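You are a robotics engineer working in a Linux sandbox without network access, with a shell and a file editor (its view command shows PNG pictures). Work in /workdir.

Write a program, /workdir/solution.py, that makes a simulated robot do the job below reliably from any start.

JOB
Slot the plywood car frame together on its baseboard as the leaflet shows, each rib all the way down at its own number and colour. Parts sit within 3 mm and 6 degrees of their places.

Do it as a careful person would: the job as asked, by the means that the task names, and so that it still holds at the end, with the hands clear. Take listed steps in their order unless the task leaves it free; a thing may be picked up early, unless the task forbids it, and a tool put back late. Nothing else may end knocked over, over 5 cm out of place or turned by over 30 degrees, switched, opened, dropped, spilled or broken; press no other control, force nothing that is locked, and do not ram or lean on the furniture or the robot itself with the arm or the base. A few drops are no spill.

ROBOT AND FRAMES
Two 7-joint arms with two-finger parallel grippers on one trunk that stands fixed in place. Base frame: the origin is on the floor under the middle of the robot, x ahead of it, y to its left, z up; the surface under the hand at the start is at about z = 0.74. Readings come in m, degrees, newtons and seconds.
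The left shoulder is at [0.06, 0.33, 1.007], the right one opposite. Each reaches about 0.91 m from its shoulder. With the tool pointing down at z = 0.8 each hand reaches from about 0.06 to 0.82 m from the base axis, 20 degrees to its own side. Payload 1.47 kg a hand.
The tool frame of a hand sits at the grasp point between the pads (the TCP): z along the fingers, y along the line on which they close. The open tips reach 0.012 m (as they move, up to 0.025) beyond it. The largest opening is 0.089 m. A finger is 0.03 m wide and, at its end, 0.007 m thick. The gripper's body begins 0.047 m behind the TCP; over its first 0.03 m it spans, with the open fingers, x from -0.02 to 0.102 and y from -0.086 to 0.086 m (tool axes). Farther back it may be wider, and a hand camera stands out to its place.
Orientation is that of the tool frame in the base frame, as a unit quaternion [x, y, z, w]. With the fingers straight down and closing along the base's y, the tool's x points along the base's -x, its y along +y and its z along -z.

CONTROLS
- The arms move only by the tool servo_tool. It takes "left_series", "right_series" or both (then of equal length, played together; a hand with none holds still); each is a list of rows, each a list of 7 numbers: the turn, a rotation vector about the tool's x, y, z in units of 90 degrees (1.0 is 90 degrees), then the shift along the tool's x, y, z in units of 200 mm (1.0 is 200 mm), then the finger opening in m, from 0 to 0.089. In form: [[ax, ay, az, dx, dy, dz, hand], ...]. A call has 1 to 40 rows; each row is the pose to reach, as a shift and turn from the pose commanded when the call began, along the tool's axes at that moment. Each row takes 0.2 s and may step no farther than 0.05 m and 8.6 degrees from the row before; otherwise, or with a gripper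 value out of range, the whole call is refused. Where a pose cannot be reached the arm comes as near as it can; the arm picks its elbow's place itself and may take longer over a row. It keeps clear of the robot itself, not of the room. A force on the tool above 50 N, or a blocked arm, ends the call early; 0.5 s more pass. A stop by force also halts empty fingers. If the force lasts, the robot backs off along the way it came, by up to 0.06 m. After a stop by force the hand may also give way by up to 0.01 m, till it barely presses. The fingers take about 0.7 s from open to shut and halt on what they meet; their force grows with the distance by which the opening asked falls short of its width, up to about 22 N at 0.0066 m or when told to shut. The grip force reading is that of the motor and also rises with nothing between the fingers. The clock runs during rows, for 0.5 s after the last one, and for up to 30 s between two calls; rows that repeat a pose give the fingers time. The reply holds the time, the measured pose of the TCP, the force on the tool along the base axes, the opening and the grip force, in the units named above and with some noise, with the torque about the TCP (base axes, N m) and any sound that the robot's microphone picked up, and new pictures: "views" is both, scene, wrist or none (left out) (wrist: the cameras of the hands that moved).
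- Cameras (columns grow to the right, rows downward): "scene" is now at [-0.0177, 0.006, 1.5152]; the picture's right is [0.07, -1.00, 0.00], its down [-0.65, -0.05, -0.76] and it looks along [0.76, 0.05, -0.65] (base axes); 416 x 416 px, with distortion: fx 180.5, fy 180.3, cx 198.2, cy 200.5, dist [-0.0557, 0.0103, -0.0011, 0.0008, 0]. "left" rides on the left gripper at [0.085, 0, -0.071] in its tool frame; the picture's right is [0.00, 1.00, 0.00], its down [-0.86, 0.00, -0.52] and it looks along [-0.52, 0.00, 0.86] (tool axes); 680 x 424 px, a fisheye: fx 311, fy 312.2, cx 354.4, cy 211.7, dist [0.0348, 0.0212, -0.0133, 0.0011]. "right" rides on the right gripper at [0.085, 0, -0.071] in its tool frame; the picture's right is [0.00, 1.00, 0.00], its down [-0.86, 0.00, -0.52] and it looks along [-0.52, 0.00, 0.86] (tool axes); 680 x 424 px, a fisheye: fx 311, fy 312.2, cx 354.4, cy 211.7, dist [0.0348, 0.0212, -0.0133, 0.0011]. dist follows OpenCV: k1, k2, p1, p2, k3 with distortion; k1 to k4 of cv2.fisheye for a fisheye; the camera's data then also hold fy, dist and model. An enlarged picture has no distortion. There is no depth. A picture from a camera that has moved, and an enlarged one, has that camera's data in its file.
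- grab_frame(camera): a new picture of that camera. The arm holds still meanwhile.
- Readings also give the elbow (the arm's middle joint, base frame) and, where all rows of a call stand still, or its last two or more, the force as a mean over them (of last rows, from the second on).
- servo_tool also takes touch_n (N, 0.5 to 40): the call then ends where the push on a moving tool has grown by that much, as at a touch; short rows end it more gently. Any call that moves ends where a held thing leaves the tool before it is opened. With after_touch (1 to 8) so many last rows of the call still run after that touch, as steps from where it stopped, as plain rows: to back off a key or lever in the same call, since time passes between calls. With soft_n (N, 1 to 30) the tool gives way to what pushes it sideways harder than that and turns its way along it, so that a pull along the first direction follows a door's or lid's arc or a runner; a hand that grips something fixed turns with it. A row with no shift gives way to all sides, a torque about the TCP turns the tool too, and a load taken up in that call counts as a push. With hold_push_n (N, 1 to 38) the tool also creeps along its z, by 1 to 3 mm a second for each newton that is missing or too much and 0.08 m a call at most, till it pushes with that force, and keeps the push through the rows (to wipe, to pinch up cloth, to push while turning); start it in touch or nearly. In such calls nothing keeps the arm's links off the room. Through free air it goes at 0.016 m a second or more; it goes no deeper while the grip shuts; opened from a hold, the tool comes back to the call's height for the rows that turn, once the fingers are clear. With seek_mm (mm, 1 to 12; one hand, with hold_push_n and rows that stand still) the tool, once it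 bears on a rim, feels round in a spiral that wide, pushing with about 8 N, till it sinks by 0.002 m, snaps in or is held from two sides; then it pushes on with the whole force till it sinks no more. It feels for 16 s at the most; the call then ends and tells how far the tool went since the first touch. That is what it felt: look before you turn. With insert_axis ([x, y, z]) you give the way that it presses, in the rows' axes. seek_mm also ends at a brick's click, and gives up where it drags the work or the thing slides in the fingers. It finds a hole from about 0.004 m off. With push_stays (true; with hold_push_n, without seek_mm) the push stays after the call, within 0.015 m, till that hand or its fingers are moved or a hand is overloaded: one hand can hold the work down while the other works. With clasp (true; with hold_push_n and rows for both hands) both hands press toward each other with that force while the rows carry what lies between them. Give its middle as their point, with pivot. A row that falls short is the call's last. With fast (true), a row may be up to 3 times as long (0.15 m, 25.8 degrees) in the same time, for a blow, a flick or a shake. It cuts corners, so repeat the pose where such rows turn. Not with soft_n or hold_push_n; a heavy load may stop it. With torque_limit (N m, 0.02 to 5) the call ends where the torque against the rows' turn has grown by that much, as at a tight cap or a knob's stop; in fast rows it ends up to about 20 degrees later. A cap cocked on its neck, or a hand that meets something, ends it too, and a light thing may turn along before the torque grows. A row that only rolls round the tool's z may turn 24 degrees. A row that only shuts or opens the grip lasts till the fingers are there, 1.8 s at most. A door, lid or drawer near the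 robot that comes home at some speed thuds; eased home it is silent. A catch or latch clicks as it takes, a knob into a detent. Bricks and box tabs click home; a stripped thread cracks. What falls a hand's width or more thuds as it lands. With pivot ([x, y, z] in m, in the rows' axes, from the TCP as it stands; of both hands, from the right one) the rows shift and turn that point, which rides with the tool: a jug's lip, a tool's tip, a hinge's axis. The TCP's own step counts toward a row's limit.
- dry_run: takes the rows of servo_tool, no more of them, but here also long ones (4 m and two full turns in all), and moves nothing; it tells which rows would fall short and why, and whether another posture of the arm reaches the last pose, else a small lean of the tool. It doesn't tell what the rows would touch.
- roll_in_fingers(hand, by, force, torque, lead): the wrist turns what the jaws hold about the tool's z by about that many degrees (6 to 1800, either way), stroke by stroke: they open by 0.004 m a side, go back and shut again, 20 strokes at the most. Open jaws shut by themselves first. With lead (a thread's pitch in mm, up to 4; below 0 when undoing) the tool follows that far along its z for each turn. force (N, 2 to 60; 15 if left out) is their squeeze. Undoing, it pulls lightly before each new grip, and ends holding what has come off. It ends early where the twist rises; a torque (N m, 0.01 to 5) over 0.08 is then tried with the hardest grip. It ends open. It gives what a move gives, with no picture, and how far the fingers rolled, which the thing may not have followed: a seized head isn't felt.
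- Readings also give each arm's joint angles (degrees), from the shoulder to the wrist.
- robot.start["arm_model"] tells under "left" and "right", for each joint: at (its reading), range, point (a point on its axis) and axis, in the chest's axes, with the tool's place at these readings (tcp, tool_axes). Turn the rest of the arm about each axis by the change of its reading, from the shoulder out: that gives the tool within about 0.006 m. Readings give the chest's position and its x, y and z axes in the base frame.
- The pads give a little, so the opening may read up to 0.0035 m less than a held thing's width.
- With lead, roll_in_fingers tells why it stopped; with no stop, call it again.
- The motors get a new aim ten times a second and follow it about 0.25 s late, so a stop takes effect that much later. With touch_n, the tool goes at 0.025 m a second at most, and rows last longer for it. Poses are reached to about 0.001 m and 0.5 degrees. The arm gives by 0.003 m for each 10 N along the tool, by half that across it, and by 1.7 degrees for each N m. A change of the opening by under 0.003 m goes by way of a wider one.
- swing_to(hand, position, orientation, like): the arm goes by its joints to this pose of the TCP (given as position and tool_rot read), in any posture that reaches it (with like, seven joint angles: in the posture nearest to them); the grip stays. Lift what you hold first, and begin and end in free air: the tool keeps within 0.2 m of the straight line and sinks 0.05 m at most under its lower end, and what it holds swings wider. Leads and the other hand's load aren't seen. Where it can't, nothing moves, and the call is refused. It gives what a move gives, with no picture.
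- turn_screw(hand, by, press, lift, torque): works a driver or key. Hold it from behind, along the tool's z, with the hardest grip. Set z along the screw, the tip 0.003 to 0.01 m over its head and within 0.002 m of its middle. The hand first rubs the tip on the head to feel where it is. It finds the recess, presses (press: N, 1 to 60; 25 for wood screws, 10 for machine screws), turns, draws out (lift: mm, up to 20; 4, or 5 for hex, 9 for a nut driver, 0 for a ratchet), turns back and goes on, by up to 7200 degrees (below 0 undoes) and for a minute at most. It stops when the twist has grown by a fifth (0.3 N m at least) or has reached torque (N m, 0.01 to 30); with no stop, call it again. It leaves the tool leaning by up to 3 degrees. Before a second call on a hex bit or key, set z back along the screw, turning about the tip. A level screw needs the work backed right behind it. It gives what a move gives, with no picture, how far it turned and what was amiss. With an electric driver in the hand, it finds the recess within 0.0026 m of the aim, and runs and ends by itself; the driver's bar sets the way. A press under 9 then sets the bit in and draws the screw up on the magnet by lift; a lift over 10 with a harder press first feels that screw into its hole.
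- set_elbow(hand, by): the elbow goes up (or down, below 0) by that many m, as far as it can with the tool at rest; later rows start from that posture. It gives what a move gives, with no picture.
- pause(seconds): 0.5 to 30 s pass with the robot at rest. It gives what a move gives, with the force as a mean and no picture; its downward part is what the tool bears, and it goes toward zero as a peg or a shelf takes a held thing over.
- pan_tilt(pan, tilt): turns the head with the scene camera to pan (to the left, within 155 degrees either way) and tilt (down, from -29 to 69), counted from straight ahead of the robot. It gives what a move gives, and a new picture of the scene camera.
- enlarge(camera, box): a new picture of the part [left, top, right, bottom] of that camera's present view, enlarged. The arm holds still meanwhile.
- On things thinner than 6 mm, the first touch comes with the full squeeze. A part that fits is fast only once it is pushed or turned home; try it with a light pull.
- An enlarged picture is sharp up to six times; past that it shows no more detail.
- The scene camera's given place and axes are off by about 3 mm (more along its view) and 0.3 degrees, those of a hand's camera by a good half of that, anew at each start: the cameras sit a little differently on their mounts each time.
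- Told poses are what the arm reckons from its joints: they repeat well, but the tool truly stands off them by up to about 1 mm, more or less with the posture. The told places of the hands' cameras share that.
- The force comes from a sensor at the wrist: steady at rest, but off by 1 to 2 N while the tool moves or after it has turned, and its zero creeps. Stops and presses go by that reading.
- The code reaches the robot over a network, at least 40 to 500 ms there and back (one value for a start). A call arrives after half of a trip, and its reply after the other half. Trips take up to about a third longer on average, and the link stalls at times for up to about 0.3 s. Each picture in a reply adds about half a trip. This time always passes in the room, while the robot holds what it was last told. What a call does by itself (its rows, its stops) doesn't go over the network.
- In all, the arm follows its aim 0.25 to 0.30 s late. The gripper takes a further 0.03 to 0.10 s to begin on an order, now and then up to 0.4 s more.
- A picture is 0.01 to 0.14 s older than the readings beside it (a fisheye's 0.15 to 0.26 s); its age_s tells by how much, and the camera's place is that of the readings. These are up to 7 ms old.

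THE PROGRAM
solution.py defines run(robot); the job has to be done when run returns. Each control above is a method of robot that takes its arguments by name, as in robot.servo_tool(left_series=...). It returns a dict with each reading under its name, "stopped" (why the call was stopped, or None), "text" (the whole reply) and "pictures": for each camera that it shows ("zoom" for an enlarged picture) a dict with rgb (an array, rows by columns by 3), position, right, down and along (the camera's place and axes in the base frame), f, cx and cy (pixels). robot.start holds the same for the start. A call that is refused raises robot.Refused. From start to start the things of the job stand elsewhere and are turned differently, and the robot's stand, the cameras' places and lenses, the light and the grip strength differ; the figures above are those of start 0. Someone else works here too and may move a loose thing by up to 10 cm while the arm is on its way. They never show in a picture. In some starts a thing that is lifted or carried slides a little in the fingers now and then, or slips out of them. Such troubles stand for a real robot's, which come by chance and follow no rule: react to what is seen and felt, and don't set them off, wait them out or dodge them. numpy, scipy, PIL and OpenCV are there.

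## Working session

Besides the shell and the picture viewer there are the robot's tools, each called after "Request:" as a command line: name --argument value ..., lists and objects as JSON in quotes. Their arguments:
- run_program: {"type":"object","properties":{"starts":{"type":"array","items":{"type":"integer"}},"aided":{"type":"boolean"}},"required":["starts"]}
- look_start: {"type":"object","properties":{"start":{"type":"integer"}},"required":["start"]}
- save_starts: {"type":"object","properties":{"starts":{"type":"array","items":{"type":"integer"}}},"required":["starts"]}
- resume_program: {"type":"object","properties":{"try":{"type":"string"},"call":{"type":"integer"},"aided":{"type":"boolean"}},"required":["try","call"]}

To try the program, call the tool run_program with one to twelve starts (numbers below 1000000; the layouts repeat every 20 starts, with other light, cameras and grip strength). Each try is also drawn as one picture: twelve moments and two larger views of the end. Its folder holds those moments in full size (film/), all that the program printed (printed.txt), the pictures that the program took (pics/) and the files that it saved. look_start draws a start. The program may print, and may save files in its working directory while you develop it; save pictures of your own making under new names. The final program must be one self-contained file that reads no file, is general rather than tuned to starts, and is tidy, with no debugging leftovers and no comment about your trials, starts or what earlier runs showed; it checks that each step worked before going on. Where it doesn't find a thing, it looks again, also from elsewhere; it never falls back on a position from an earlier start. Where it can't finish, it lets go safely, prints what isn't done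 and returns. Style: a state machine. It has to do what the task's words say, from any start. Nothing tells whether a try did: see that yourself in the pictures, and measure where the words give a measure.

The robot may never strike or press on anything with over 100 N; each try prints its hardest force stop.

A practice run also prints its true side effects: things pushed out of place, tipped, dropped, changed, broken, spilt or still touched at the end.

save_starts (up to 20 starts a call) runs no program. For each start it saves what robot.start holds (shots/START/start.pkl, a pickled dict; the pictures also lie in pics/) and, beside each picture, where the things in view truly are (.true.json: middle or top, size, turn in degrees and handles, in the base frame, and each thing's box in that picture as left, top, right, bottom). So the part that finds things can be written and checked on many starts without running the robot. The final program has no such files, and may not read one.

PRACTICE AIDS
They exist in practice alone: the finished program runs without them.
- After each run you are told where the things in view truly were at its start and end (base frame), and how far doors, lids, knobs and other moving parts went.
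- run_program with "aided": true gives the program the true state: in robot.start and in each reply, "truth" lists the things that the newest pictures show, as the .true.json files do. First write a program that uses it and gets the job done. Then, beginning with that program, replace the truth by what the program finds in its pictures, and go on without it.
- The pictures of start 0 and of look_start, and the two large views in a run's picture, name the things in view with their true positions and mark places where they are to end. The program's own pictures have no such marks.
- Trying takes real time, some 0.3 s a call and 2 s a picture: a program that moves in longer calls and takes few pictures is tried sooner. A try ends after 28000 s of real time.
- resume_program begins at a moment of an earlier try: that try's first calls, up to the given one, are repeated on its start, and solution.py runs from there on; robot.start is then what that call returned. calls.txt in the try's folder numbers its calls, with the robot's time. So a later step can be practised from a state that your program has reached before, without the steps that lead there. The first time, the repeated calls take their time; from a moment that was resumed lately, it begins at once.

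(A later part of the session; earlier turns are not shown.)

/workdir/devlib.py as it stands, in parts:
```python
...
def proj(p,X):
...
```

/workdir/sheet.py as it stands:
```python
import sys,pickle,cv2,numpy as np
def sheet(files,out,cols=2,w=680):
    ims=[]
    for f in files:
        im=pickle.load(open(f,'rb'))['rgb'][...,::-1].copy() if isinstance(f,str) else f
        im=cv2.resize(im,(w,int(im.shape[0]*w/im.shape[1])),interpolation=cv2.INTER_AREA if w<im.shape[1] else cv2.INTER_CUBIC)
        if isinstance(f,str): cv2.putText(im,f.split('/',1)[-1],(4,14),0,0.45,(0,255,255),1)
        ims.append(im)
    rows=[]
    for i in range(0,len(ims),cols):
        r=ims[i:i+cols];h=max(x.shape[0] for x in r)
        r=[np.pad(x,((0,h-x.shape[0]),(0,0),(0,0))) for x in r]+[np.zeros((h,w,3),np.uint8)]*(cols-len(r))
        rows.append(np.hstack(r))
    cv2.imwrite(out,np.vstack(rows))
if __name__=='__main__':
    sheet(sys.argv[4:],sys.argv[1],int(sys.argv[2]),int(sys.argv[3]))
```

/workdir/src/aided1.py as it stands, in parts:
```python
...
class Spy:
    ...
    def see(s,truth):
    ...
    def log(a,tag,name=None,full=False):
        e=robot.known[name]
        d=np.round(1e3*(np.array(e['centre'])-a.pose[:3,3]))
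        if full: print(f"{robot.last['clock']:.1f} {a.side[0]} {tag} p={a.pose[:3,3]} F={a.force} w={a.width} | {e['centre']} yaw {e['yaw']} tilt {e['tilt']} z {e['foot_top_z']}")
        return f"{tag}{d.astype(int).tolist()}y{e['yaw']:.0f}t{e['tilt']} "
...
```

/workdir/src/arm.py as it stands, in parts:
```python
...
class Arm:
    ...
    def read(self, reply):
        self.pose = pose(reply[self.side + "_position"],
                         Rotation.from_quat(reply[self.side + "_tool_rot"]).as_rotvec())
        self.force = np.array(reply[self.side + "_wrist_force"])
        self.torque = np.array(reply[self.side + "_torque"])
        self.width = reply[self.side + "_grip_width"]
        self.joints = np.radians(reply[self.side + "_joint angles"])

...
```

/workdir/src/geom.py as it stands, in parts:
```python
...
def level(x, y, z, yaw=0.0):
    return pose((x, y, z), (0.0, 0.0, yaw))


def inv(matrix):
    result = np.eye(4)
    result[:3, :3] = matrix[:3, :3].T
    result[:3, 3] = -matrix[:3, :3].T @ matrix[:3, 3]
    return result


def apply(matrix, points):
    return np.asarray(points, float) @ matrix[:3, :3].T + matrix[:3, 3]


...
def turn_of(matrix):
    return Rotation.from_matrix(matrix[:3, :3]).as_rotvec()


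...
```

View /workdir/v/a.png

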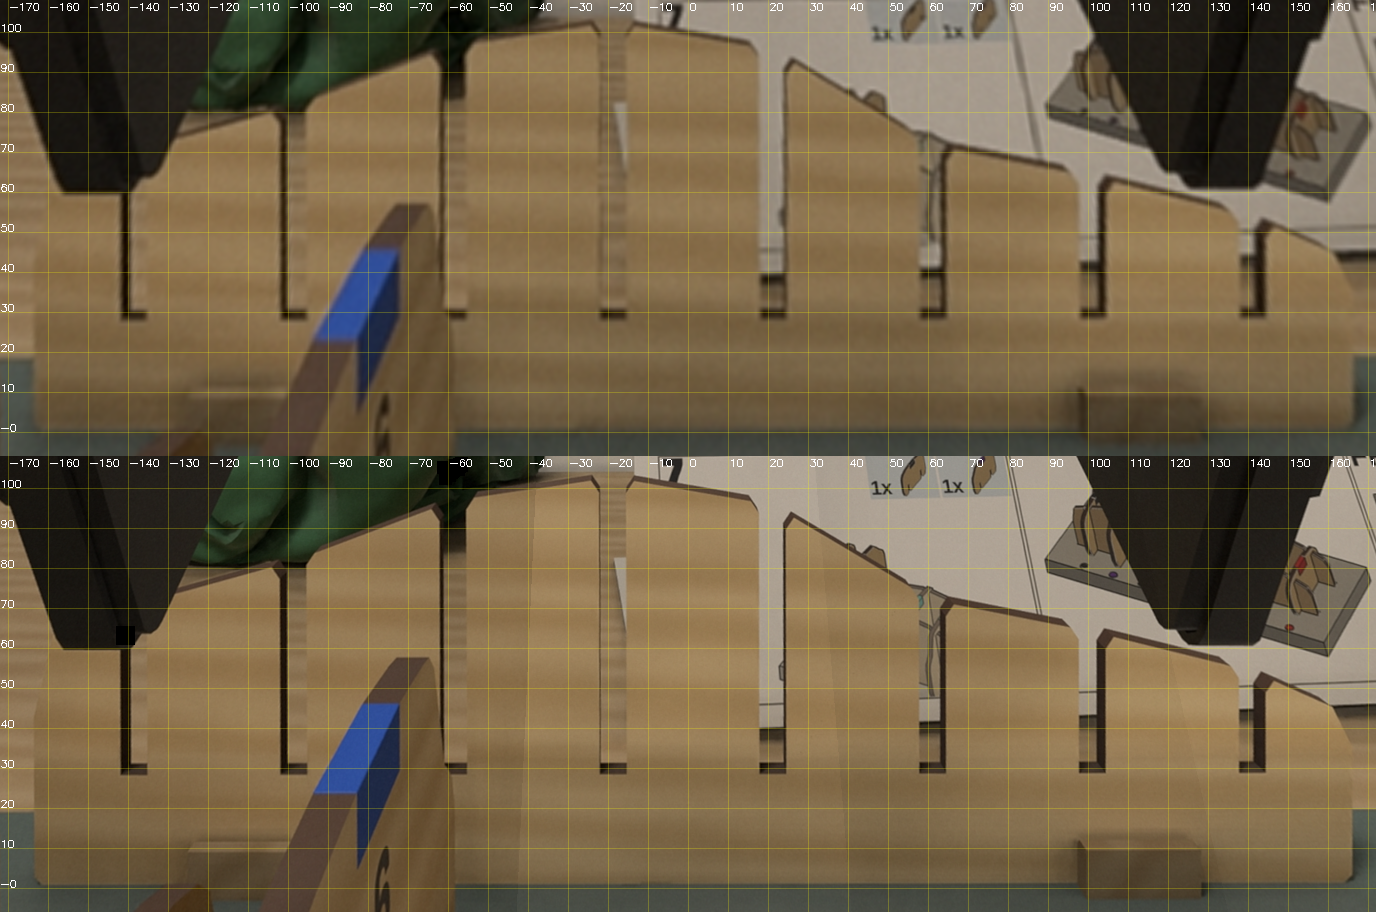

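```bash
cd /workdir && cat > src/head.py <<'E'
import math

import cv2
import numpy as np
from scipy.spatial.transform import Rotation

LEAST_ELBOW_BEND = math.radians(30)
OPEN_WIDE = 0.089
FREE_STRIDE = 0.045
MAT_TOP=0.752
BOARD_TOP=0.772
class Trouble(Exception): pass
E
cat > src/kit.py <<'E'
# ---------------------------------------------------------------- the kit

MM = 0.001
COLOURS = ("red", "orange", "yellow", "green", "teal", "blue", "purple", "black")
PLY = 6 * MM
GROOVE_X, GROOVE_DEPTH = 34 * MM, 8 * MM
STATIONS = np.arange(-140, 141, 40) * MM
DOT_X, DOT_RADIUS = -78 * MM, 5.5 * MM
TAPE_HALF, TAPE_DROP = 13.5 * MM, 11 * MM

# The upper half-outline of each rib in mm, from its side to its crown.
RIB_SHOULDERS = {
    "red": [(54, 29), (51, 37), (44, 42.4), (34, 45.3), (17, 47)],
    "orange": [(62, 39), (59, 47), (52, 52.2), (34, 55.3), (17, 57)],
    "yellow": [(65, 44), (62, 52), (55, 57.4), (34, 63.2), (17, 65)],
    "green": [(66, 44), (63, 52), (54, 59.2), (45, 82), (39, 86.5), (17, 89)],
    "teal": [(67, 44), (64, 52), (55, 59.2), (45, 89), (39, 93.5), (17, 96)],
    "blue": [(68, 44), (65, 52), (56, 59.2), (45, 83), (39, 87.5), (17, 90)],
    "purple": [(66, 44), (63, 52), (54, 59.2), (45, 68), (39, 72.7), (17, 75)],
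    "black": [(58, 44), (55, 52), (48, 57.4), (34, 62.3), (17, 64)],
}
# The top line of a side profile in mm, from its front to its rear, before the slots are cut.
PROFILE_TOP = [(165, 34), (159, 44), (145.25, 50.5), (134.75, 54.7), (105.25, 62), (94.75, 65), (65.25, 70.5),
               (54.75, 74.5), (25.25, 91), (14.75, 95.5), (-14.75, 100.5), (-25.25, 101), (-54.75, 97),
               (-65.25, 94), (-94.75, 82.5), (-105.25, 79.5), (-134.75, 71), (-145.25, 67), (-159, 60), (-165, 46)]


def rib_outline(colour):
    shoulder = RIB_SHOULDERS[colour]
    side = shoulder[0][0]
    half = [(28.75, 0), (30.75, 3.5), (30.75, 20), (37.25, 20), (37.25, 3.5), (39.25, 0),
            (side - 5, 0), (side, 12)] + shoulder
    return np.array(half + [(-x, z) for x, z in reversed(half)]) * MM


def profile_outline():
    points = [(-165, 1.5), (-163.5, 0), (163.5, 0), (165, 1.5)] + PROFILE_TOP[:2]
    for (x0, z0), (x1, z1) in zip(PROFILE_TOP[2:-2:2], PROFILE_TOP[3:-2:2]):
        points += [(x0, z0), (x0 - 2, z0 - 3), (x0 - 2, 28), (x1 + 2, 28), (x1 + 2, z1 - 3), (x1, z1)]
    return np.array(points + PROFILE_TOP[-2:]) * MM
E
cat > devio.py <<'E'
import pickle,glob,os,re,numpy as np
def build(*names):
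    src=''.join(open('/workdir/src/'+n+'.py').read()+'\n\n' for n in names)
    open('/tmp/_b.py','w').write(src)
    g={};exec(compile(src,'/tmp/_b.py','exec'),g);return g
def load(f): return pickle.load(open(f,'rb'))
RUNS=sorted(glob.glob('/workdir/runs/01[234]_start*'))
def truth_pose(g,e,rail=False):
    c=e['centre'];return g['level'](c[0],c[1],e['foot_top_z'][0],np.radians(e['yaw']))
E
cat > t3.py <<'E'
from devio import *
from devlib import proj
import cv2
g=build('head','geom','kit');globals().update(g)
np.set_printoptions(precision=2,suppress=True,linewidth=220)
def col(p,X):
    q=proj(p,np.array(X)).astype(np.float32)
    v=cv2.remap(p['rgb'],q[:,0][None],q[:,1][None],cv2.INTER_LINEAR)[0].astype(float)
    return np.median(v,0)
def ch(c,w): 
    l=np.log((c+1)/w);return f'{l[0]-l[1]:5.2f}{l[2]-l[1]:5.2f}{np.exp(l[1]):5.2f}|'
for r in RUNS[::2]:
  for side,s,n in(('left',1,'9black'),('right',-1,'8purple')):
    try: p=load(f'{r}/{side}_viewA.pkl');q=load(f'{r}/{n}_pre.pkl')
    except Exception: continue
    T=p['truth']
    if 'grooved baseboard' not in T: continue
    bx,by=T['grooved baseboard']['centre'][:2]
    w=col(p,[(bx+x,by+s*y,.772) for x in(-.05,0,.06) for y in(0,.05,.1,.15)])
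    w2=col(q,[(bx+x,by+s*.18,.772) for x in(-.05,0,.03,.06)])
    mat=col(p,[(bx+x,by+s*y,.752) for x in(-.1,.11) for y in(.1,.15,.2,.25)])
    e=q['truth'][n[1:]];c=np.array(e['centre']);c[2]=e['foot_top_z'][1]
    rim=col(q,[c+(x,0,-.002) for x in(-.03,-.025,.02,.025,.03)]);tape=col(q,[c+(x,0,0) for x in(-.005,0,.005)])
    e=T['blue' if s>0 else 'yellow'];c=np.array(e['centre'])
    tab=col(p,[(bx+x,by+s*.45,.74) for x in(-.1,0,.1)])
    print(r[-8:],side[0],w.astype(int),'w2',ch(w2,w),'mat',ch(mat,w),'rim',ch(rim,w),n[1:4],ch(tape,w),'table',ch(tab,w))
E
python t3.py
```

```text
2_start4 l [123 124 116] w2 -0.01-0.01 0.93| mat -0.13-0.00 0.46| rim  0.22-0.08 0.36| bla -0.03 0.06 0.48| table  0.10-0.14 1.26|
2_start4 r [175 175 166] w2 -0.01 0.01 0.93| mat -0.14-0.02 0.48| rim  0.16-0.11 0.35| pur  0.40 0.72 0.35| table  0.12-0.22 0.67|
3_start0 l [161 149 137] w2  0.01-0.00 0.89| mat -0.12-0.01 0.45| rim  0.21-0.12 0.30| bla -0.01 0.06 0.36| table  0.09-0.13 1.23|
3_start0 r [227 217 202] w2 -0.00 0.00 0.90| mat -0.10-0.02 0.40| rim  0.20-0.14 0.34| pur  0.46 0.78 0.35| table  0.12-0.23 0.64|
_start13 l [128 127 115] w2 -0.01-0.01 0.75| mat -0.14 0.02 0.57| rim  0.18-0.17 0.27| bla -0.03 0.07 0.37| table  0.09-0.13 1.20|
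_start13 r [169 160 145] w2 -0.02 0.00 0.89| mat -0.10-0.03 0.50| rim  0.20-0.12 0.32| pur  0.45 0.79 0.34| table  0.14-0.24 0.69|
3_start5 l [135 133 125] w2  0.01-0.00 1.03| mat -0.13 0.00 0.21| rim  0.23-0.14 0.29| bla  0.00 0.06 0.38| table  0.10-0.14 1.17|
3_start5 r [226 221 213] w2  0.00 0.01 0.87| mat -0.14-0.03 0.52| rim  0.21-0.11 0.31| pur  0.46 0.80 0.33| table  0.13-0.23 0.62|
4_start1 l [169 156 142] w2  0.01-0.02 0.86| mat -0.10-0.02 0.52| rim  0.22-0.13 0.35| bla -0.02 0.05 0.45| table  0.09-0.13 1.20|
4_start1 r [192 182 170] w2 -0.00 0.00 0.96| mat -0.13-0.03 0.53| rim  0.21-0.15 0.34| pur  0.48 0.81 0.36| table  0.12-0.22 0.70|
_start12 l [128 121 113] w2  0.01 0.02 1.11| mat -0.16-0.03 0.22| rim  0.28-0.15 0.21| bla -0.03-0.01 0.30| table  0.09-0.16 1.19|
_start12 r [165 163 153] w2  0.00 0.01 0.86| mat -0.13-0.02 0.45| rim  0.23-0.14 0.29| pur  0.48 0.82 0.32| table  0.15-0.23 0.57|
_start15 l [168 157 146] w2  0.02-0.03 0.75| mat -0.13-0.03 0.47| rim  0.24-0.16 0.25| bla -0.01 0.03 0.31| table  0.10-0.15 1.10|
_start15 r [194 177 161] w2 -0.01 0.00 0.92| mat -0.13-0.03 0.51| rim  0.24-0.11 0.30| pur  0.45 0.78 0.36| table  0.12-0.22 0.72|
_start17 l [147 148 140] w2  0.02 0.00 0.79| mat -0.13 0.01 0.58| rim  0.26-0.06 0.30| bla -0.01 0.09 0.41| table  0.09-0.14 1.21|
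_start17 r [176 171 158] w2 -0.01 0.01 0.92| mat -0.13-0.02 0.54| rim  0.19-0.11 0.33| pur  0.41 0.74 0.38| table  0.12-0.22 0.75|
_start19 l [142 141 127] w2  0.01-0.02 1.05| mat -0.14-0.02 0.51| rim  0.19-0.33 0.78| bla -0.25-0.60 0.67| table  0.10-0.15 1.15|
_start19 r [197 198 186] w2  0.01-0.04 0.93| mat -0.12-0.03 0.52| rim  0.22-0.12 0.33| pur  0.46 0.81 0.36| table  0.10-0.23 0.72|
4_start7 l [156 145 130] w2  0.01-0.00 0.84| mat -0.12-0.06 0.24| rim  0.23-0.14 0.27| bla  0.02 0.05 0.36| table  0.08-0.14 1.22|
4_start7 r [192 185 174] w2 -0.01 0.01 0.89| mat -0.13-0.02 0.47| rim  0.19-0.12 0.32| pur  0.45 0.79 0.34| table  0.14-0.24 0.59|
```

```bash
cd /workdir && cat > src/shape.py <<'E'
# ---------------------------------------------------------------- shapes

# What an edge looks like: how much the step in red, green and blue toward its first face counts,
# and how much any step in brightness counts.
WOOD_OUTLINE, RIM_OUTLINE, WOOD_TO_RIM, WHITE_OUTLINE, MARK_OUTLINE = range(5)
EDGE_LOOKS = np.array([(1.2, 0.0, -1.2, 0.4), (0.9, -0.3, -0.9, 0.6), (0.5, 0.5, 0.0, 0.0),
                       (0.0, 0.3, 0.7, 0.0), (0.0, 0.0, 0.0, 1.0)])


def unit(vectors):
    return vectors / np.maximum(np.linalg.norm(vectors, axis=-1, keepdims=True), 1e-12)


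def spread(a, b, spacing, margin=0.0):
    """Points along a line, about that far apart and clear of its ends."""
    a, b = np.asarray(a, float), np.asarray(b, float)
    length = np.linalg.norm(b - a)
    count = max(1, round((length - 2 * margin) / spacing))
    shares = (margin + (np.arange(count) + 0.5) / count * (length - 2 * margin)) / length
    return a + shares[:, None] * (b - a)


class Shape:
    """A flat piece: an anticlockwise outline in its x-z plane, with a thickness along its y."""

    def __init__(self, outline, thickness):
        self.outline = np.asarray(outline, float)
        low, high = self.outline.min(0), self.outline.max(0)
        self.low = np.array([low[0], -thickness / 2, low[1]])
        self.high = np.array([high[0], thickness / 2, high[1]])
        self.middle = (self.low + self.high) / 2
        self.corner = low - 20 * MM
        cells = np.zeros(np.ceil((high - low) / MM + 41).astype(int)[::-1] * 2, np.uint8)
        cv2.fillPoly(cells, [np.round((self.outline - self.corner) / MM * 32).astype(np.int32)], 1, shift=4)
        self.signed = (cv2.distanceTransform(1 - cells, cv2.DIST_L2, 5)
                       - cv2.distanceTransform(cells, cv2.DIST_L2, 5) * (cells > 0) + 0.75 * cells) * MM / 2
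        self.edges = np.zeros((0, 21))

    def distance(self, points):
        """How far points in the shape's frame lie outside it; below 0 inside."""
        cell = np.round((points[..., ::2] - self.corner) / MM * 2)
        inside = np.clip(cell, 0, np.array(self.signed.shape[::-1]) - 1)
        flat = (self.signed[inside[..., 1].astype(int), inside[..., 0].astype(int)]
                + np.abs(cell - inside).max(-1) * MM / 2)
        return np.maximum(flat, np.abs(points[..., 1]) - self.high[1])

    def hides(self, eye, points, margin):
        """Which of the points the shape, grown by the margin, hides from the eye."""
        rays = points - eye
        rays = np.where(np.abs(rays) < 1e-9, 1e-9, rays)
        a, b = (self.low - margin - eye) / rays, (self.high + margin - eye) / rays
        enter, leave = np.maximum(np.minimum(a, b).max(1), 0.0), np.minimum(np.maximum(a, b).min(1), 1.0)
        hidden = enter < leave
        shares = enter[hidden, None] + (leave - enter)[hidden, None] * np.linspace(0.03, 0.97, 9)
        hidden[hidden] = (self.distance(eye + shares[..., None] * rays[hidden, None]) < margin).any(1)
        return hidden

    def add_edge(self, points, first, second, into_first, into_second, looks):
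        """An edge between two faces, given by their normals and the ways from the edge into them.

        looks is its appearance where the first face shows, where the second does, and where both do.
        """
        columns = [np.broadcast_to(column, points.shape)
                   for column in (points, np.cross(first, into_first), first, second, into_first, into_second, looks)]
        self.edges = np.vstack([self.edges, np.hstack(columns)])

    def sides(self):
        """The facets of the rim: start, end, direction and outward normal."""
        corners = np.insert(self.outline, 1, 0.0, axis=1)
        for a, b in zip(corners, np.roll(corners, -1, axis=0)):
            along = unit(b - a)
            yield a, b, along, np.array([along[2], 0.0, -along[0]])


def plywood(outline, spacing, taped):
    shape = Shape(outline, PLY)
    across = np.array([0.0, 1.0, 0.0])
    sides = list(shape.sides())
    for (a, b, along, normal), (_, _, next_along, next_normal) in zip(sides, sides[1:] + sides[:1]):
        points = spread(a, b, spacing, 0.8 * MM)
        if taped:
            points = points[(np.abs(points[:, 0]) > TAPE_HALF + MM) | (points[:, 2] < shape.high[2] - MM)]
        for way in (across, -across):
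            shape.add_edge(points + way * PLY / 2, way, normal, -normal, -way,
                           (WOOD_OUTLINE, RIM_OUTLINE, WOOD_TO_RIM))
        if next_along @ normal < 0:
            shape.add_edge(spread(b - across * PLY / 2, b + across * PLY / 2, 1.5 * MM, 0.8 * MM), normal,
                           next_normal, -along, next_along, (RIM_OUTLINE, RIM_OUTLINE, -1))
    return shape


def baseboard():
    half_width, half_length, height = 88 * MM, 190 * MM, 20 * MM
    shape = Shape([(-half_width, -height), (half_width, -height), (half_width, 0), (-half_width, 0)], 2 * half_length)
    up = np.array([0.0, 0.0, 1.0])
    corners = np.array([(-1, -1, 0), (1, -1, 0), (1, 1, 0), (-1, 1, 0)]) * (half_width, half_length, 0.0)
    for a, b in zip(corners, np.roll(corners, -1, axis=0)):
        outward = np.cross(unit(b - a), up)
        shape.add_edge(spread(a, b, 5 * MM, 3 * MM), up, outward, -outward, -up, (WHITE_OUTLINE, -1, WHITE_OUTLINE))
    angles = np.linspace(0, 2 * math.pi, 10, endpoint=False)
    ring = np.c_[np.cos(angles), np.sin(angles), np.zeros(10)]
    for station in STATIONS:
        shape.add_edge(ring * DOT_RADIUS + (DOT_X, station, 0.0), up, up, ring, -ring, (-1, -1, WHITE_OUTLINE))
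    return shape


def gripper(opening):
    """The room that the hand takes up, as (shape, pose in the tool frame)."""
    gap_y = opening / MM / 2
    tip = math.sqrt(55 ** 2 - (gap_y - 9) ** 2) - 30
    finger = [(gap_y, tip), (gap_y, tip - 40), (0, -42), (0, -70), (gap_y / 2 + 58, -70), (gap_y + 44, tip - 58),
              (gap_y + 34, tip - 54), (gap_y + 14, tip - 27), (gap_y + 8, tip)]
    pieces = [(Shape(np.array(finger) * MM, 32 * MM), pose(turn=(0.0, 0.0, way * math.pi / 2))) for way in (1, -1)]
    body = np.array([(-38, -160), (105, -160), (105, -85), (38, -75), (38, -47), (-38, -47)]) * MM
    return pieces + [(Shape(body, 104 * MM), np.eye(4))]
E
cat > src/view.py <<'E'
# ---------------------------------------------------------------- pictures

class Body:
    """Something rigid: pieces, each a (shape, pose in the body's frame), at a pose in the room."""

    def __init__(self, shape, place=None):
        self.pieces = [(shape, np.eye(4))]
        self.shape = shape
        self.pose = place


class Camera:
    """What is known of a camera beyond the data that come with its pictures."""

    def __init__(self):
        self.pose = np.eye(4)
        self.white = np.ones(3)


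class View:
    """A picture with the place of its camera. obstacles are (shape, pose) that may block the view."""

    def __init__(self, picture, camera, obstacles=()):
        self.data, self.camera, self.obstacles = picture, camera, list(obstacles)
        self.told = pose(picture["position"])
        axes = np.column_stack([picture["right"], picture["down"], picture["along"]])
        self.told[:3, :3] = Rotation.from_matrix(axes).as_matrix()
        self.rgb = cv2.GaussianBlur(picture["rgb"].astype(np.float32), (0, 0), 0.6)

    @property
    def pose(self):
        return self.told @ self.camera.pose

    def project(self, points):
        """The pixels of points in the room; -1 for those that the camera can't see."""
        local = apply(inv(self.pose), points)
        x, y, z = local[..., 0], local[..., 1], local[..., 2]
        data, radius = self.data, np.maximum(np.hypot(x, y), 1e-12)
        angle = np.arctan2(radius, z)
        if data.get("model") == "fisheye":
            scale = angle * np.polyval([*data["dist"][3::-1], 1.0], angle ** 2) / radius
            u, v = x * scale, y * scale
        else:
            k1, k2, p1, p2, k3 = data.get("dist", np.zeros(5))
            x, y = x / np.maximum(z, 1e-6), y / np.maximum(z, 1e-6)
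            square = np.minimum(x * x + y * y, 10.0)
            scale = np.polyval([k3, k2, k1, 1.0], square)
            u = x * scale + 2 * p1 * x * y + p2 * (square + 2 * x * x)
            v = y * scale + 2 * p2 * x * y + p1 * (square + 2 * y * y)
        pixels = np.stack([data["cx"] + data["f"] * u, data["cy"] + data.get("fy", data["f"]) * v], -1)
        pixels[angle > 1.08] = -1.0
        return pixels

    def shows(self, pixels, border=3):
        height, width = self.rgb.shape[:2]
        return np.all((pixels >= border) & (pixels < (width - border, height - border)), axis=-1)

    def sample(self, pixels, image=None):
        """The picture, or an image of its size, at a two-dimensional array of pixels."""
        return cv2.remap(self.rgb if image is None else image, pixels.astype(np.float32), None, cv2.INTER_LINEAR,
                         borderMode=cv2.BORDER_REPLICATE)

    def sees(self, points, bodies, own=None):
        """Which points lie in the picture with nothing in front. own is the (body, piece) that they are on."""
        seen = self.shows(self.project(points))
        things = [(shape, place, 0.5 * MM) for shape, place in self.obstacles]
        things += [(shape, body.pose @ place, -0.6 * MM if (body, index) == own else 0.8 * MM)
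                   for body in bodies for index, (shape, place) in enumerate(body.pieces)]
        eye = self.pose[:3, 3]
        for shape, place, margin in things:
            back = inv(place)
            seen[seen] = ~shape.hides(apply(back, eye), apply(back, points[seen]), margin)
        return seen
E
cat > src/fit.py <<'E'
# ---------------------------------------------------------------- fitting outlines to pictures

class Outline:
    """The edges of a body that a view should show."""

    def __init__(self, view, body, bodies):
        self.view, self.body = view, body
        found = []
        for index, (shape, place) in enumerate(body.pieces):
            points, along, first, second, into_first, into_second, looks = np.split(shape.edges, 7, axis=1)
            sight = unit(apply(inv(body.pose @ place), view.pose[:3, 3]) - points)
            facing = np.c_[(sight * first).sum(1), (sight * second).sum(1)]
            shown = facing > 0.0
            shown[:, 0] &= (facing[:, 0] > GRAZING) | ~shown[:, 1]
            shown[:, 1] &= (facing[:, 1] > GRAZING) | ~shown[:, 0]
            look = looks[np.arange(len(looks)), shown @ (1, 2) - 1].astype(int)
            keep = (facing.max(1) > GRAZING) & (look >= 0) & (np.abs((sight * along).sum(1)) < 0.95)
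            keep[keep] = view.sees(apply(body.pose @ place, points[keep]), bodies, (body, index))
            inward = np.where(shown[:, :1], into_first, into_second)
            found.append(np.c_[apply(place, points), along @ place[:3, :3].T, inward @ place[:3, :3].T, look][keep])
        found = np.vstack(found)
        self.points, self.along, self.inward, self.look = found[:, :3], found[:, 3:6], found[:, 6:9], found[:, 9]

    def linearise(self):
        """The edges' pixels, their normals in the picture, and how those move with the points."""
        turn, points = self.body.pose[:3, :3], apply(self.body.pose, self.points)
        pixels = self.view.project(points + np.vstack([np.zeros(3), np.eye(3)])[:, None] * 1e-5)
        slope = np.moveaxis(pixels[1:] - pixels[0], 0, -1) / 1e-5
        along = np.einsum("nij,nj->ni", slope, self.along @ turn.T)
        normals = unit(np.c_[-along[:, 1], along[:, 0]])
        slope = np.einsum("ni,nij->nj", normals, slope)
        sign = np.where((slope * (self.inward @ turn.T)).sum(1) < 0, -1.0, 1.0)[:, None]
        return pixels[0], normals * sign, slope * sign

    def search(self, reach):
        """Looks for each edge within that distance, across it."""
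        pixels, normals, slope = self.linearise()
        step = np.maximum(np.linalg.norm(slope, axis=1) * reach / 10, 0.45)
        offsets = np.arange(-14, 15)
        line = pixels[:, None] + (step[:, None] * offsets)[..., None] * normals[:, None]
        sideways = np.c_[-normals[:, 1], normals[:, 0]][:, None] * 0.8
        colours = (self.view.sample(line + sideways) + self.view.sample(line - sideways)) / 2
        kernel = np.arange(-4, 5) * np.exp(-np.arange(-4, 5) ** 2 / 3.4)
        change = np.lib.stride_tricks.sliding_window_view(colours, 9, axis=1) @ (2 * kernel / np.abs(kernel).sum())
        change /= colours.mean(1, keepdims=True) + 15.0
        look = EDGE_LOOKS[self.look.astype(int)]
        strength = (change * look[:, None, :3]).sum(2) + np.linalg.norm(change, axis=2) * look[:, 3:] / 1.7
        left, middle, right = strength[:, :-2], strength[:, 1:-1], strength[:, 2:]
        peak = (middle > left) & (middle >= right) & (middle > FAINTEST_EDGE)
        merit = np.where(peak, np.sqrt(np.abs(middle)) * np.exp(-(offsets[5:-5] / 9.0) ** 2), 0.0)
        rows, best = np.arange(len(merit)), merit.argmax(1)
        left, middle, right = left[rows, best], middle[rows, best], right[rows, best]
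        shift = offsets[5 + best] + np.clip(0.5 * (right - left) / np.maximum(2 * middle - left - right, 1e-9), -1, 1)
        self.found = pixels + (shift * step)[:, None] * normals
        self.weight = np.where(peak[rows, best] & self.view.shows(self.found), np.minimum(middle / 0.2, 1.0), 0.0)

    def misfit(self):
        """How far the found edges lie from the outline in pixels, the pixels per metre, and the slopes."""
        pixels, normals, slope = self.linearise()
        return ((self.found - pixels) * normals).sum(1), np.linalg.norm(slope, axis=1), slope


class Loose:
    """A body or camera whose pose is to be fitted: how far it may be off along and about its own axes."""

    def __init__(self, thing, shift_mm, turn_deg, pivot=(0.0, 0.0, 0.0)):
        self.thing, self.pivot = thing, pose(pivot)
        self.spread = np.r_[np.multiply(shift_mm, np.ones(3)) * MM, np.radians(turn_deg) * np.ones(3)] + 1e-7
        self.expected = thing.pose @ self.pivot

    def drift(self):
        change = inv(self.expected) @ self.thing.pose @ self.pivot
        return np.r_[change[:3, 3], turn_of(change)]

    def slopes(self, outline, slope):
        """How the outline's edges move across themselves with each of the six freedoms."""
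        if self.thing is outline.body:
            frame, sign = self.thing.pose @ self.pivot, 1.0
        elif self.thing is outline.view.camera:
            frame, sign = outline.view.pose, -1.0
        else:
            return np.zeros((len(slope), 6))
        slope = sign * slope @ frame[:3, :3]
        return np.c_[slope, np.cross(apply(inv(frame) @ outline.body.pose, outline.points), slope)]


def fit(views, targets, loose, bodies, reaches=(4.0, 2.5, 1.5, 1.0)):
    """Moves the loose things till the targets' edges lie on the edges in the views.

    Returns for each target the share of its edges that were found in place, and their number.
    """
    prior = np.concatenate([item.spread for item in loose]) ** -2
    for turn, reach in enumerate(reaches):
        if turn % 2 == 0:
            outlines = [Outline(view, body, bodies) for view in views for body in targets]
            outlines = [outline for outline in outlines if len(outline.points)]
        for outline in outlines:
            outline.search(reach * MM)
        for softness in (0.6, 0.35, 0.2):
            normal, pull = np.diag(prior), -prior * np.concatenate([item.drift() for item in loose])
            for outline in outlines:
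                error, scale, slope = outline.misfit()
                noise = np.hypot(0.7, scale * 0.25 * MM)
                weight = outline.weight / (1 + (error / np.maximum(scale * reach * MM * softness, 0.5)) ** 2) ** 2
                slopes = np.hstack([item.slopes(outline, slope) for item in loose])
                normal += slopes.T @ (slopes * (weight / noise ** 2)[:, None])
                pull += slopes.T @ (error * weight / noise ** 2)
            doubt = np.linalg.inv(normal)
            for item, step in zip(loose, (doubt @ pull).reshape(-1, 6)):
                item.thing.pose = item.thing.pose @ item.pivot @ pose(step[:3], step[3:]) @ inv(item.pivot)
    for item, variance in zip(loose, np.diag(doubt).reshape(-1, 6)):
        item.doubt = np.sqrt(variance)
    results = []
    for body in targets:
        hits = [np.zeros(0)]
        for outline in (outline for outline in outlines if outline.body is body):
            error, scale, _ = outline.misfit()
            hits.append((outline.weight > 0) & (np.abs(error) < np.maximum(0.9, scale * 0.5 * MM)))
        hits = np.concatenate(hits)
        results.append((hits.sum() / (len(hits) + 5), len(hits)))
    fit.outlines = outlines
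    return results
E
cat >> src/head.py <<'E'
GRAZING = 0.06
FAINTEST_EDGE = 0.04
E
cat > dv.py <<'E'
from devio import *
import cv2,time
G=build('head','geom','kit','shape','view','fit',*[n for n in ('find',) if os.path.exists(f'/workdir/src/{n}.py')]);globals().update(G)
np.set_printoptions(precision=2,suppress=True,linewidth=220)
SH={c:plywood(rib_outline(c),3*MM,True) for c in COLOURS};SH['side0']=SH['side1']=plywood(profile_outline(),5*MM,False);SH['board']=baseboard()
_gr={}
def mkview(p,cam):
    w=round(p.get('width',.015),3)
    if w not in _gr: _gr[w]=gripper(w)
    return View(p,cam,[(s,p['tool']@l) for s,l in _gr[w]] if 'tool' in p else [])
def world(T):
    B={}
    for n in SH:
        if n=='board':
            e=T.get('grooved baseboard')
            c=e['centre'] if e else (T['side0']['centre'][0]-.153,(T['side0']['centre'][1]+T['side1']['centre'][1])/2)
            B[n]=Body(SH[n],level(c[0],c[1],.772))
        else:
            e=T[n];B[n]=Body(SH[n],level(*e['centre'][:2],e['foot_top_z'][0],np.radians(e['yaw'])))
    return B
def draw(view,outlines,s=2):
    im=cv2.resize(view.data['rgb'][...,::-1],None,fx=s,fy=s,interpolation=cv2.INTER_CUBIC)
    for o in outlines:
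        if o.view is not view: continue
        px=o.linearise()[0];e,sc,_=o.misfit()
        for q,ee,w,k in zip(px,e,o.weight,sc):
            c=(0,0,255) if w==0 else (0,255,0) if abs(ee)<max(.9,k*.0005) else (255,0,255)
            cv2.circle(im,(int(round((q[0]+.5)*s*16-8)),int(round((q[1]+.5)*s*16-8))),18,c,-1,cv2.LINE_AA,4)
    return im
def diff(a,b):
    d=inv(b)@a;return np.r_[(a-b)[:3,3]*1e3,np.degrees(b[:3,:3]@turn_of(d))]
E
cat > t4.py <<'E'
from dv import *
from sheet import sheet
for r in RUNS:
  for side,n in(('left','0side0'),('right','1side1')):
    try: ps=[load(f'{r}/{k}.pkl') for k in(side+'_viewA',n+'_viewB',n+'_pre')]
    except Exception as e: continue
    cam=Camera();vs=[mkview(p,cam) for p in ps];B=world(ps[1]['truth']);b=B['board'];t=b.pose.copy()
    t0=time.process_time()
    res=fit(vs,[b],[Loose(b,(20,20,.3),(.05,.05,3)),Loose(cam,(1.8,1.8,2.8),.2)],list(B.values()),(7,5,3,2,1.2,1.0))
    print(r[-8:],side[0],'board',diff(b.pose,t),'cam',diff(cam.pose,np.eye(4)),'%.2f %d'%res[0],'%.2fs'%(time.process_time()-t0))
    if r==RUNS[3] and side=='right': sheet([draw(v,fit.outlines) for v in vs],'v/a.png',2,900)
E
python t4.py
```

```text
2_start4 l board [ 0.93  1.31 -0.01 -0.01  0.01 -0.17] cam [-0.83  1.06  0.04 -0.02 -0.18 -0.01] 0.91 401 0.05s
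2_start4 r board [ 0.53  0.16 -0.   -0.01  0.01  0.05] cam [ 1.59  1.27  1.5  -0.1   0.24  0.16] 0.92 460 0.05s
2_start6 l board [-1.18  2.03 -0.04  0.01  0.   -0.21] cam [ 0.99 -0.73 -5.02 -0.01  0.07  0.14] 0.90 428 0.05s
2_start6 r board [-0.24  0.1  -0.05  0.02 -0.01  0.13] cam [-0.14  2.32 -1.58  0.01  0.14 -0.13] 0.94 317 0.04s
3_start0 l board [-0.86  1.1  -0.04 -0.    0.01 -0.26] cam [ 1.52  1.   -2.28  0.03 -0.08  0.32] 0.91 406 0.05s
3_start0 r board [-0.5   0.8   0.02 -0.    0.01  0.02] cam [-0.34  0.73  2.33 -0.04  0.23  0.15] 0.93 433 0.05s
_start10 l board [-0.47  1.37 -0.03 -0.   -0.   -0.13] cam [-0.27  0.83 -1.47  0.07  0.11  0.1 ] 0.92 420 0.05s
_start10 r board [0.62 0.66 0.02 0.01 0.   0.02] cam [ 0.57  0.66  2.84  0.21  0.27 -0.12] 0.94 309 0.04s
_start13 l board [ 0.68  0.32  0.01 -0.02 -0.01 -0.07] cam [-0.65 -0.34  0.29  0.11  0.02 -0.25] 0.91 419 0.06s
_start13 r board [ 0.04  0.48 -0.06  0.02  0.    0.19] cam [ 0.11  3.08 -1.92  0.1   0.2  -0.14] 0.94 340 0.05s
3_start2 l board [-0.6   2.02 -0.02  0.01  0.01  0.05] cam [ 0.27  0.79 -1.2  -0.02 -0.06  0.41] 0.92 418 0.05s
3_start2 r board [-0.39  0.88 -0.04  0.01  0.01  0.12] cam [ 1.04  2.52 -0.56  0.17  0.14 -0.13] 0.93 344 0.05s
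3_start5 l board [-0.23 -0.44 -0.03  0.    0.01  0.17] cam [ 2.82  0.93 -1.9  -0.19  0.12 -0.18] 0.89 404 0.05s
3_start5 r board [-1.92  0.37 -0.01 -0.02  0.03  0.05] cam [-1.15  2.4   1.    0.16  0.25 -0.06] 0.91 407 0.05s
3_start8 l board [-1.36 -0.38  0.02 -0.01 -0.   -0.36] cam [-0.13  1.96  4.4   0.18  0.11  0.17] 0.91 411 0.05s
3_start8 r board [-0.47 -0.83  0.   -0.    0.    0.12] cam [-0.    1.11  1.82  0.03 -0.07 -0.01] 0.94 319 0.04s
4_start1 l board [ 0.58 -0.44 -0.04 -0.01  0.   -0.11] cam [-0.42  1.54 -1.39  0.06 -0.09  0.13] 0.93 417 0.05s
4_start1 r board [ 0.78 -0.43  0.02  0.02 -0.01  0.07] cam [-1.37 -0.02  1.79  0.2   0.19 -0.14] 0.94 313 0.04s
_start11 l board [-2.42  0.96  0.03  0.03  0.01 -0.25] cam [-0.83 -1.17  0.98 -0.15 -0.01  0.14] 0.92 416 0.05s
_start11 r board [-0.04  0.35  0.03  0.02 -0.01  0.08] cam [-0.28 -0.15  2.99 -0.05  0.1  -0.06] 0.95 311 0.04s
_start12 l board [-0.56  1.34 -0.03 -0.01 -0.   -0.23] cam [ 2.22  0.62 -2.2  -0.03 -0.09  0.24] 0.89 406 0.05s
_start12 r board [-0.22  0.02 -0.04 -0.    0.01 -0.14] cam [-0.26 -0.39 -4.52  0.07  0.13 -0.16] 0.93 363 0.05s
_start14 l board [-0.1   1.64 -0.   -0.01  0.   -0.15] cam [ 0.95  0.12 -0.21  0.12 -0.09  0.18] 0.90 420 0.05s
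_start14 r board [ 1.09 -0.07  0.03  0.   -0.   -0.01] cam [ 0.08  1.26  4.4  -0.01  0.03 -0.05] 0.94 313 0.04s
_start15 l board [-1.14  0.78  0.    0.    0.01 -0.01] cam [-1.57  0.13  0.25  0.14 -0.03  0.18] 0.95 419 0.05s
_start15 r board [-0.71 -0.14  0.03  0.    0.    0.12] cam [ 0.9  -0.59  2.44 -0.06  0.23  0.05] 0.94 315 0.04s
_start16 l board [-0.23 -0.16  0.01 -0.    0.   -0.19] cam [ 0.47 -0.13  0.34  0.16  0.08  0.18] 0.91 420 0.05s
_start16 r board [-0.5  -0.66 -0.07 -0.02  0.02  0.1 ] cam [ 2.04  1.86 -4.06  0.02 -0.09 -0.06] 0.95 322 0.05s
_start17 l board [-0.81  0.43 -0.04  0.01  0.01 -0.  ] cam [ 0.73  0.4  -3.88  0.07  0.04  0.09] 0.92 422 0.05s
_start17 r board [-0.36  0.17 -0.    0.01 -0.01  0.04] cam [ 1.87  1.14  1.57 -0.12  0.03  0.03] 0.96 310 0.05s
_start18 l board [ 1.3   2.3   0.03 -0.02 -0.01 -0.13] cam [ 1.48  0.71  3.97  0.15 -0.04  0.18] 0.91 410 0.05s
_start18 r board [ 0.87  0.56 -0.01  0.02 -0.02  0.01] cam [ 0.82  1.86  1.63 -0.13  0.16  0.05] 0.94 310 0.04s
_start19 l board [-1.3   0.51 -0.02 -0.03 -0.01 -0.07] cam [-0.09  2.29  0.93  0.05 -0.17 -0.08] 0.93 415 0.05s
_start19 r board [-0.63 -0.2  -0.    0.   -0.    0.21] cam [ 0.92  0.39  0.34  0.06  0.14 -0.17] 0.90 442 0.05s
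4_start2 l board [-0.47  2.02 -0.02  0.01  0.01  0.09] cam [ 0.23  0.68 -1.18 -0.03 -0.04  0.39] 0.92 418 0.05s
4_start2 r board [ 0.02  0.84 -0.03 -0.    0.01  0.  ] cam [ 1.27  2.11 -0.33  0.09  0.07 -0.04] 0.94 342 0.05s
4_start7 l board [-0.95  0.49  0.01 -0.02 -0.    0.  ] cam [ 2.09  0.83  2.25  0.07 -0.1   0.12] 0.90 399 0.05s
4_start7 r board [ 0.44 -0.18 -0.01 -0.03  0.01 -0.35] cam [ 1.71 -2.42 -2.23 -0.05 -0.23  0.43] 0.93 437 0.05s
4_start9 l board [-0.32 -0.44 -0.02 -0.02 -0.01 -0.17] cam [-0.24  1.55  0.47 -0.08  0.08 -0.01] 0.91 415 0.04s
4_start9 r board [-1.15 -0.11  0.01 -0.   -0.    0.28] cam [ 1.43  0.13  1.33  0.09  0.08 -0.08] 0.94 322 0.04s
```

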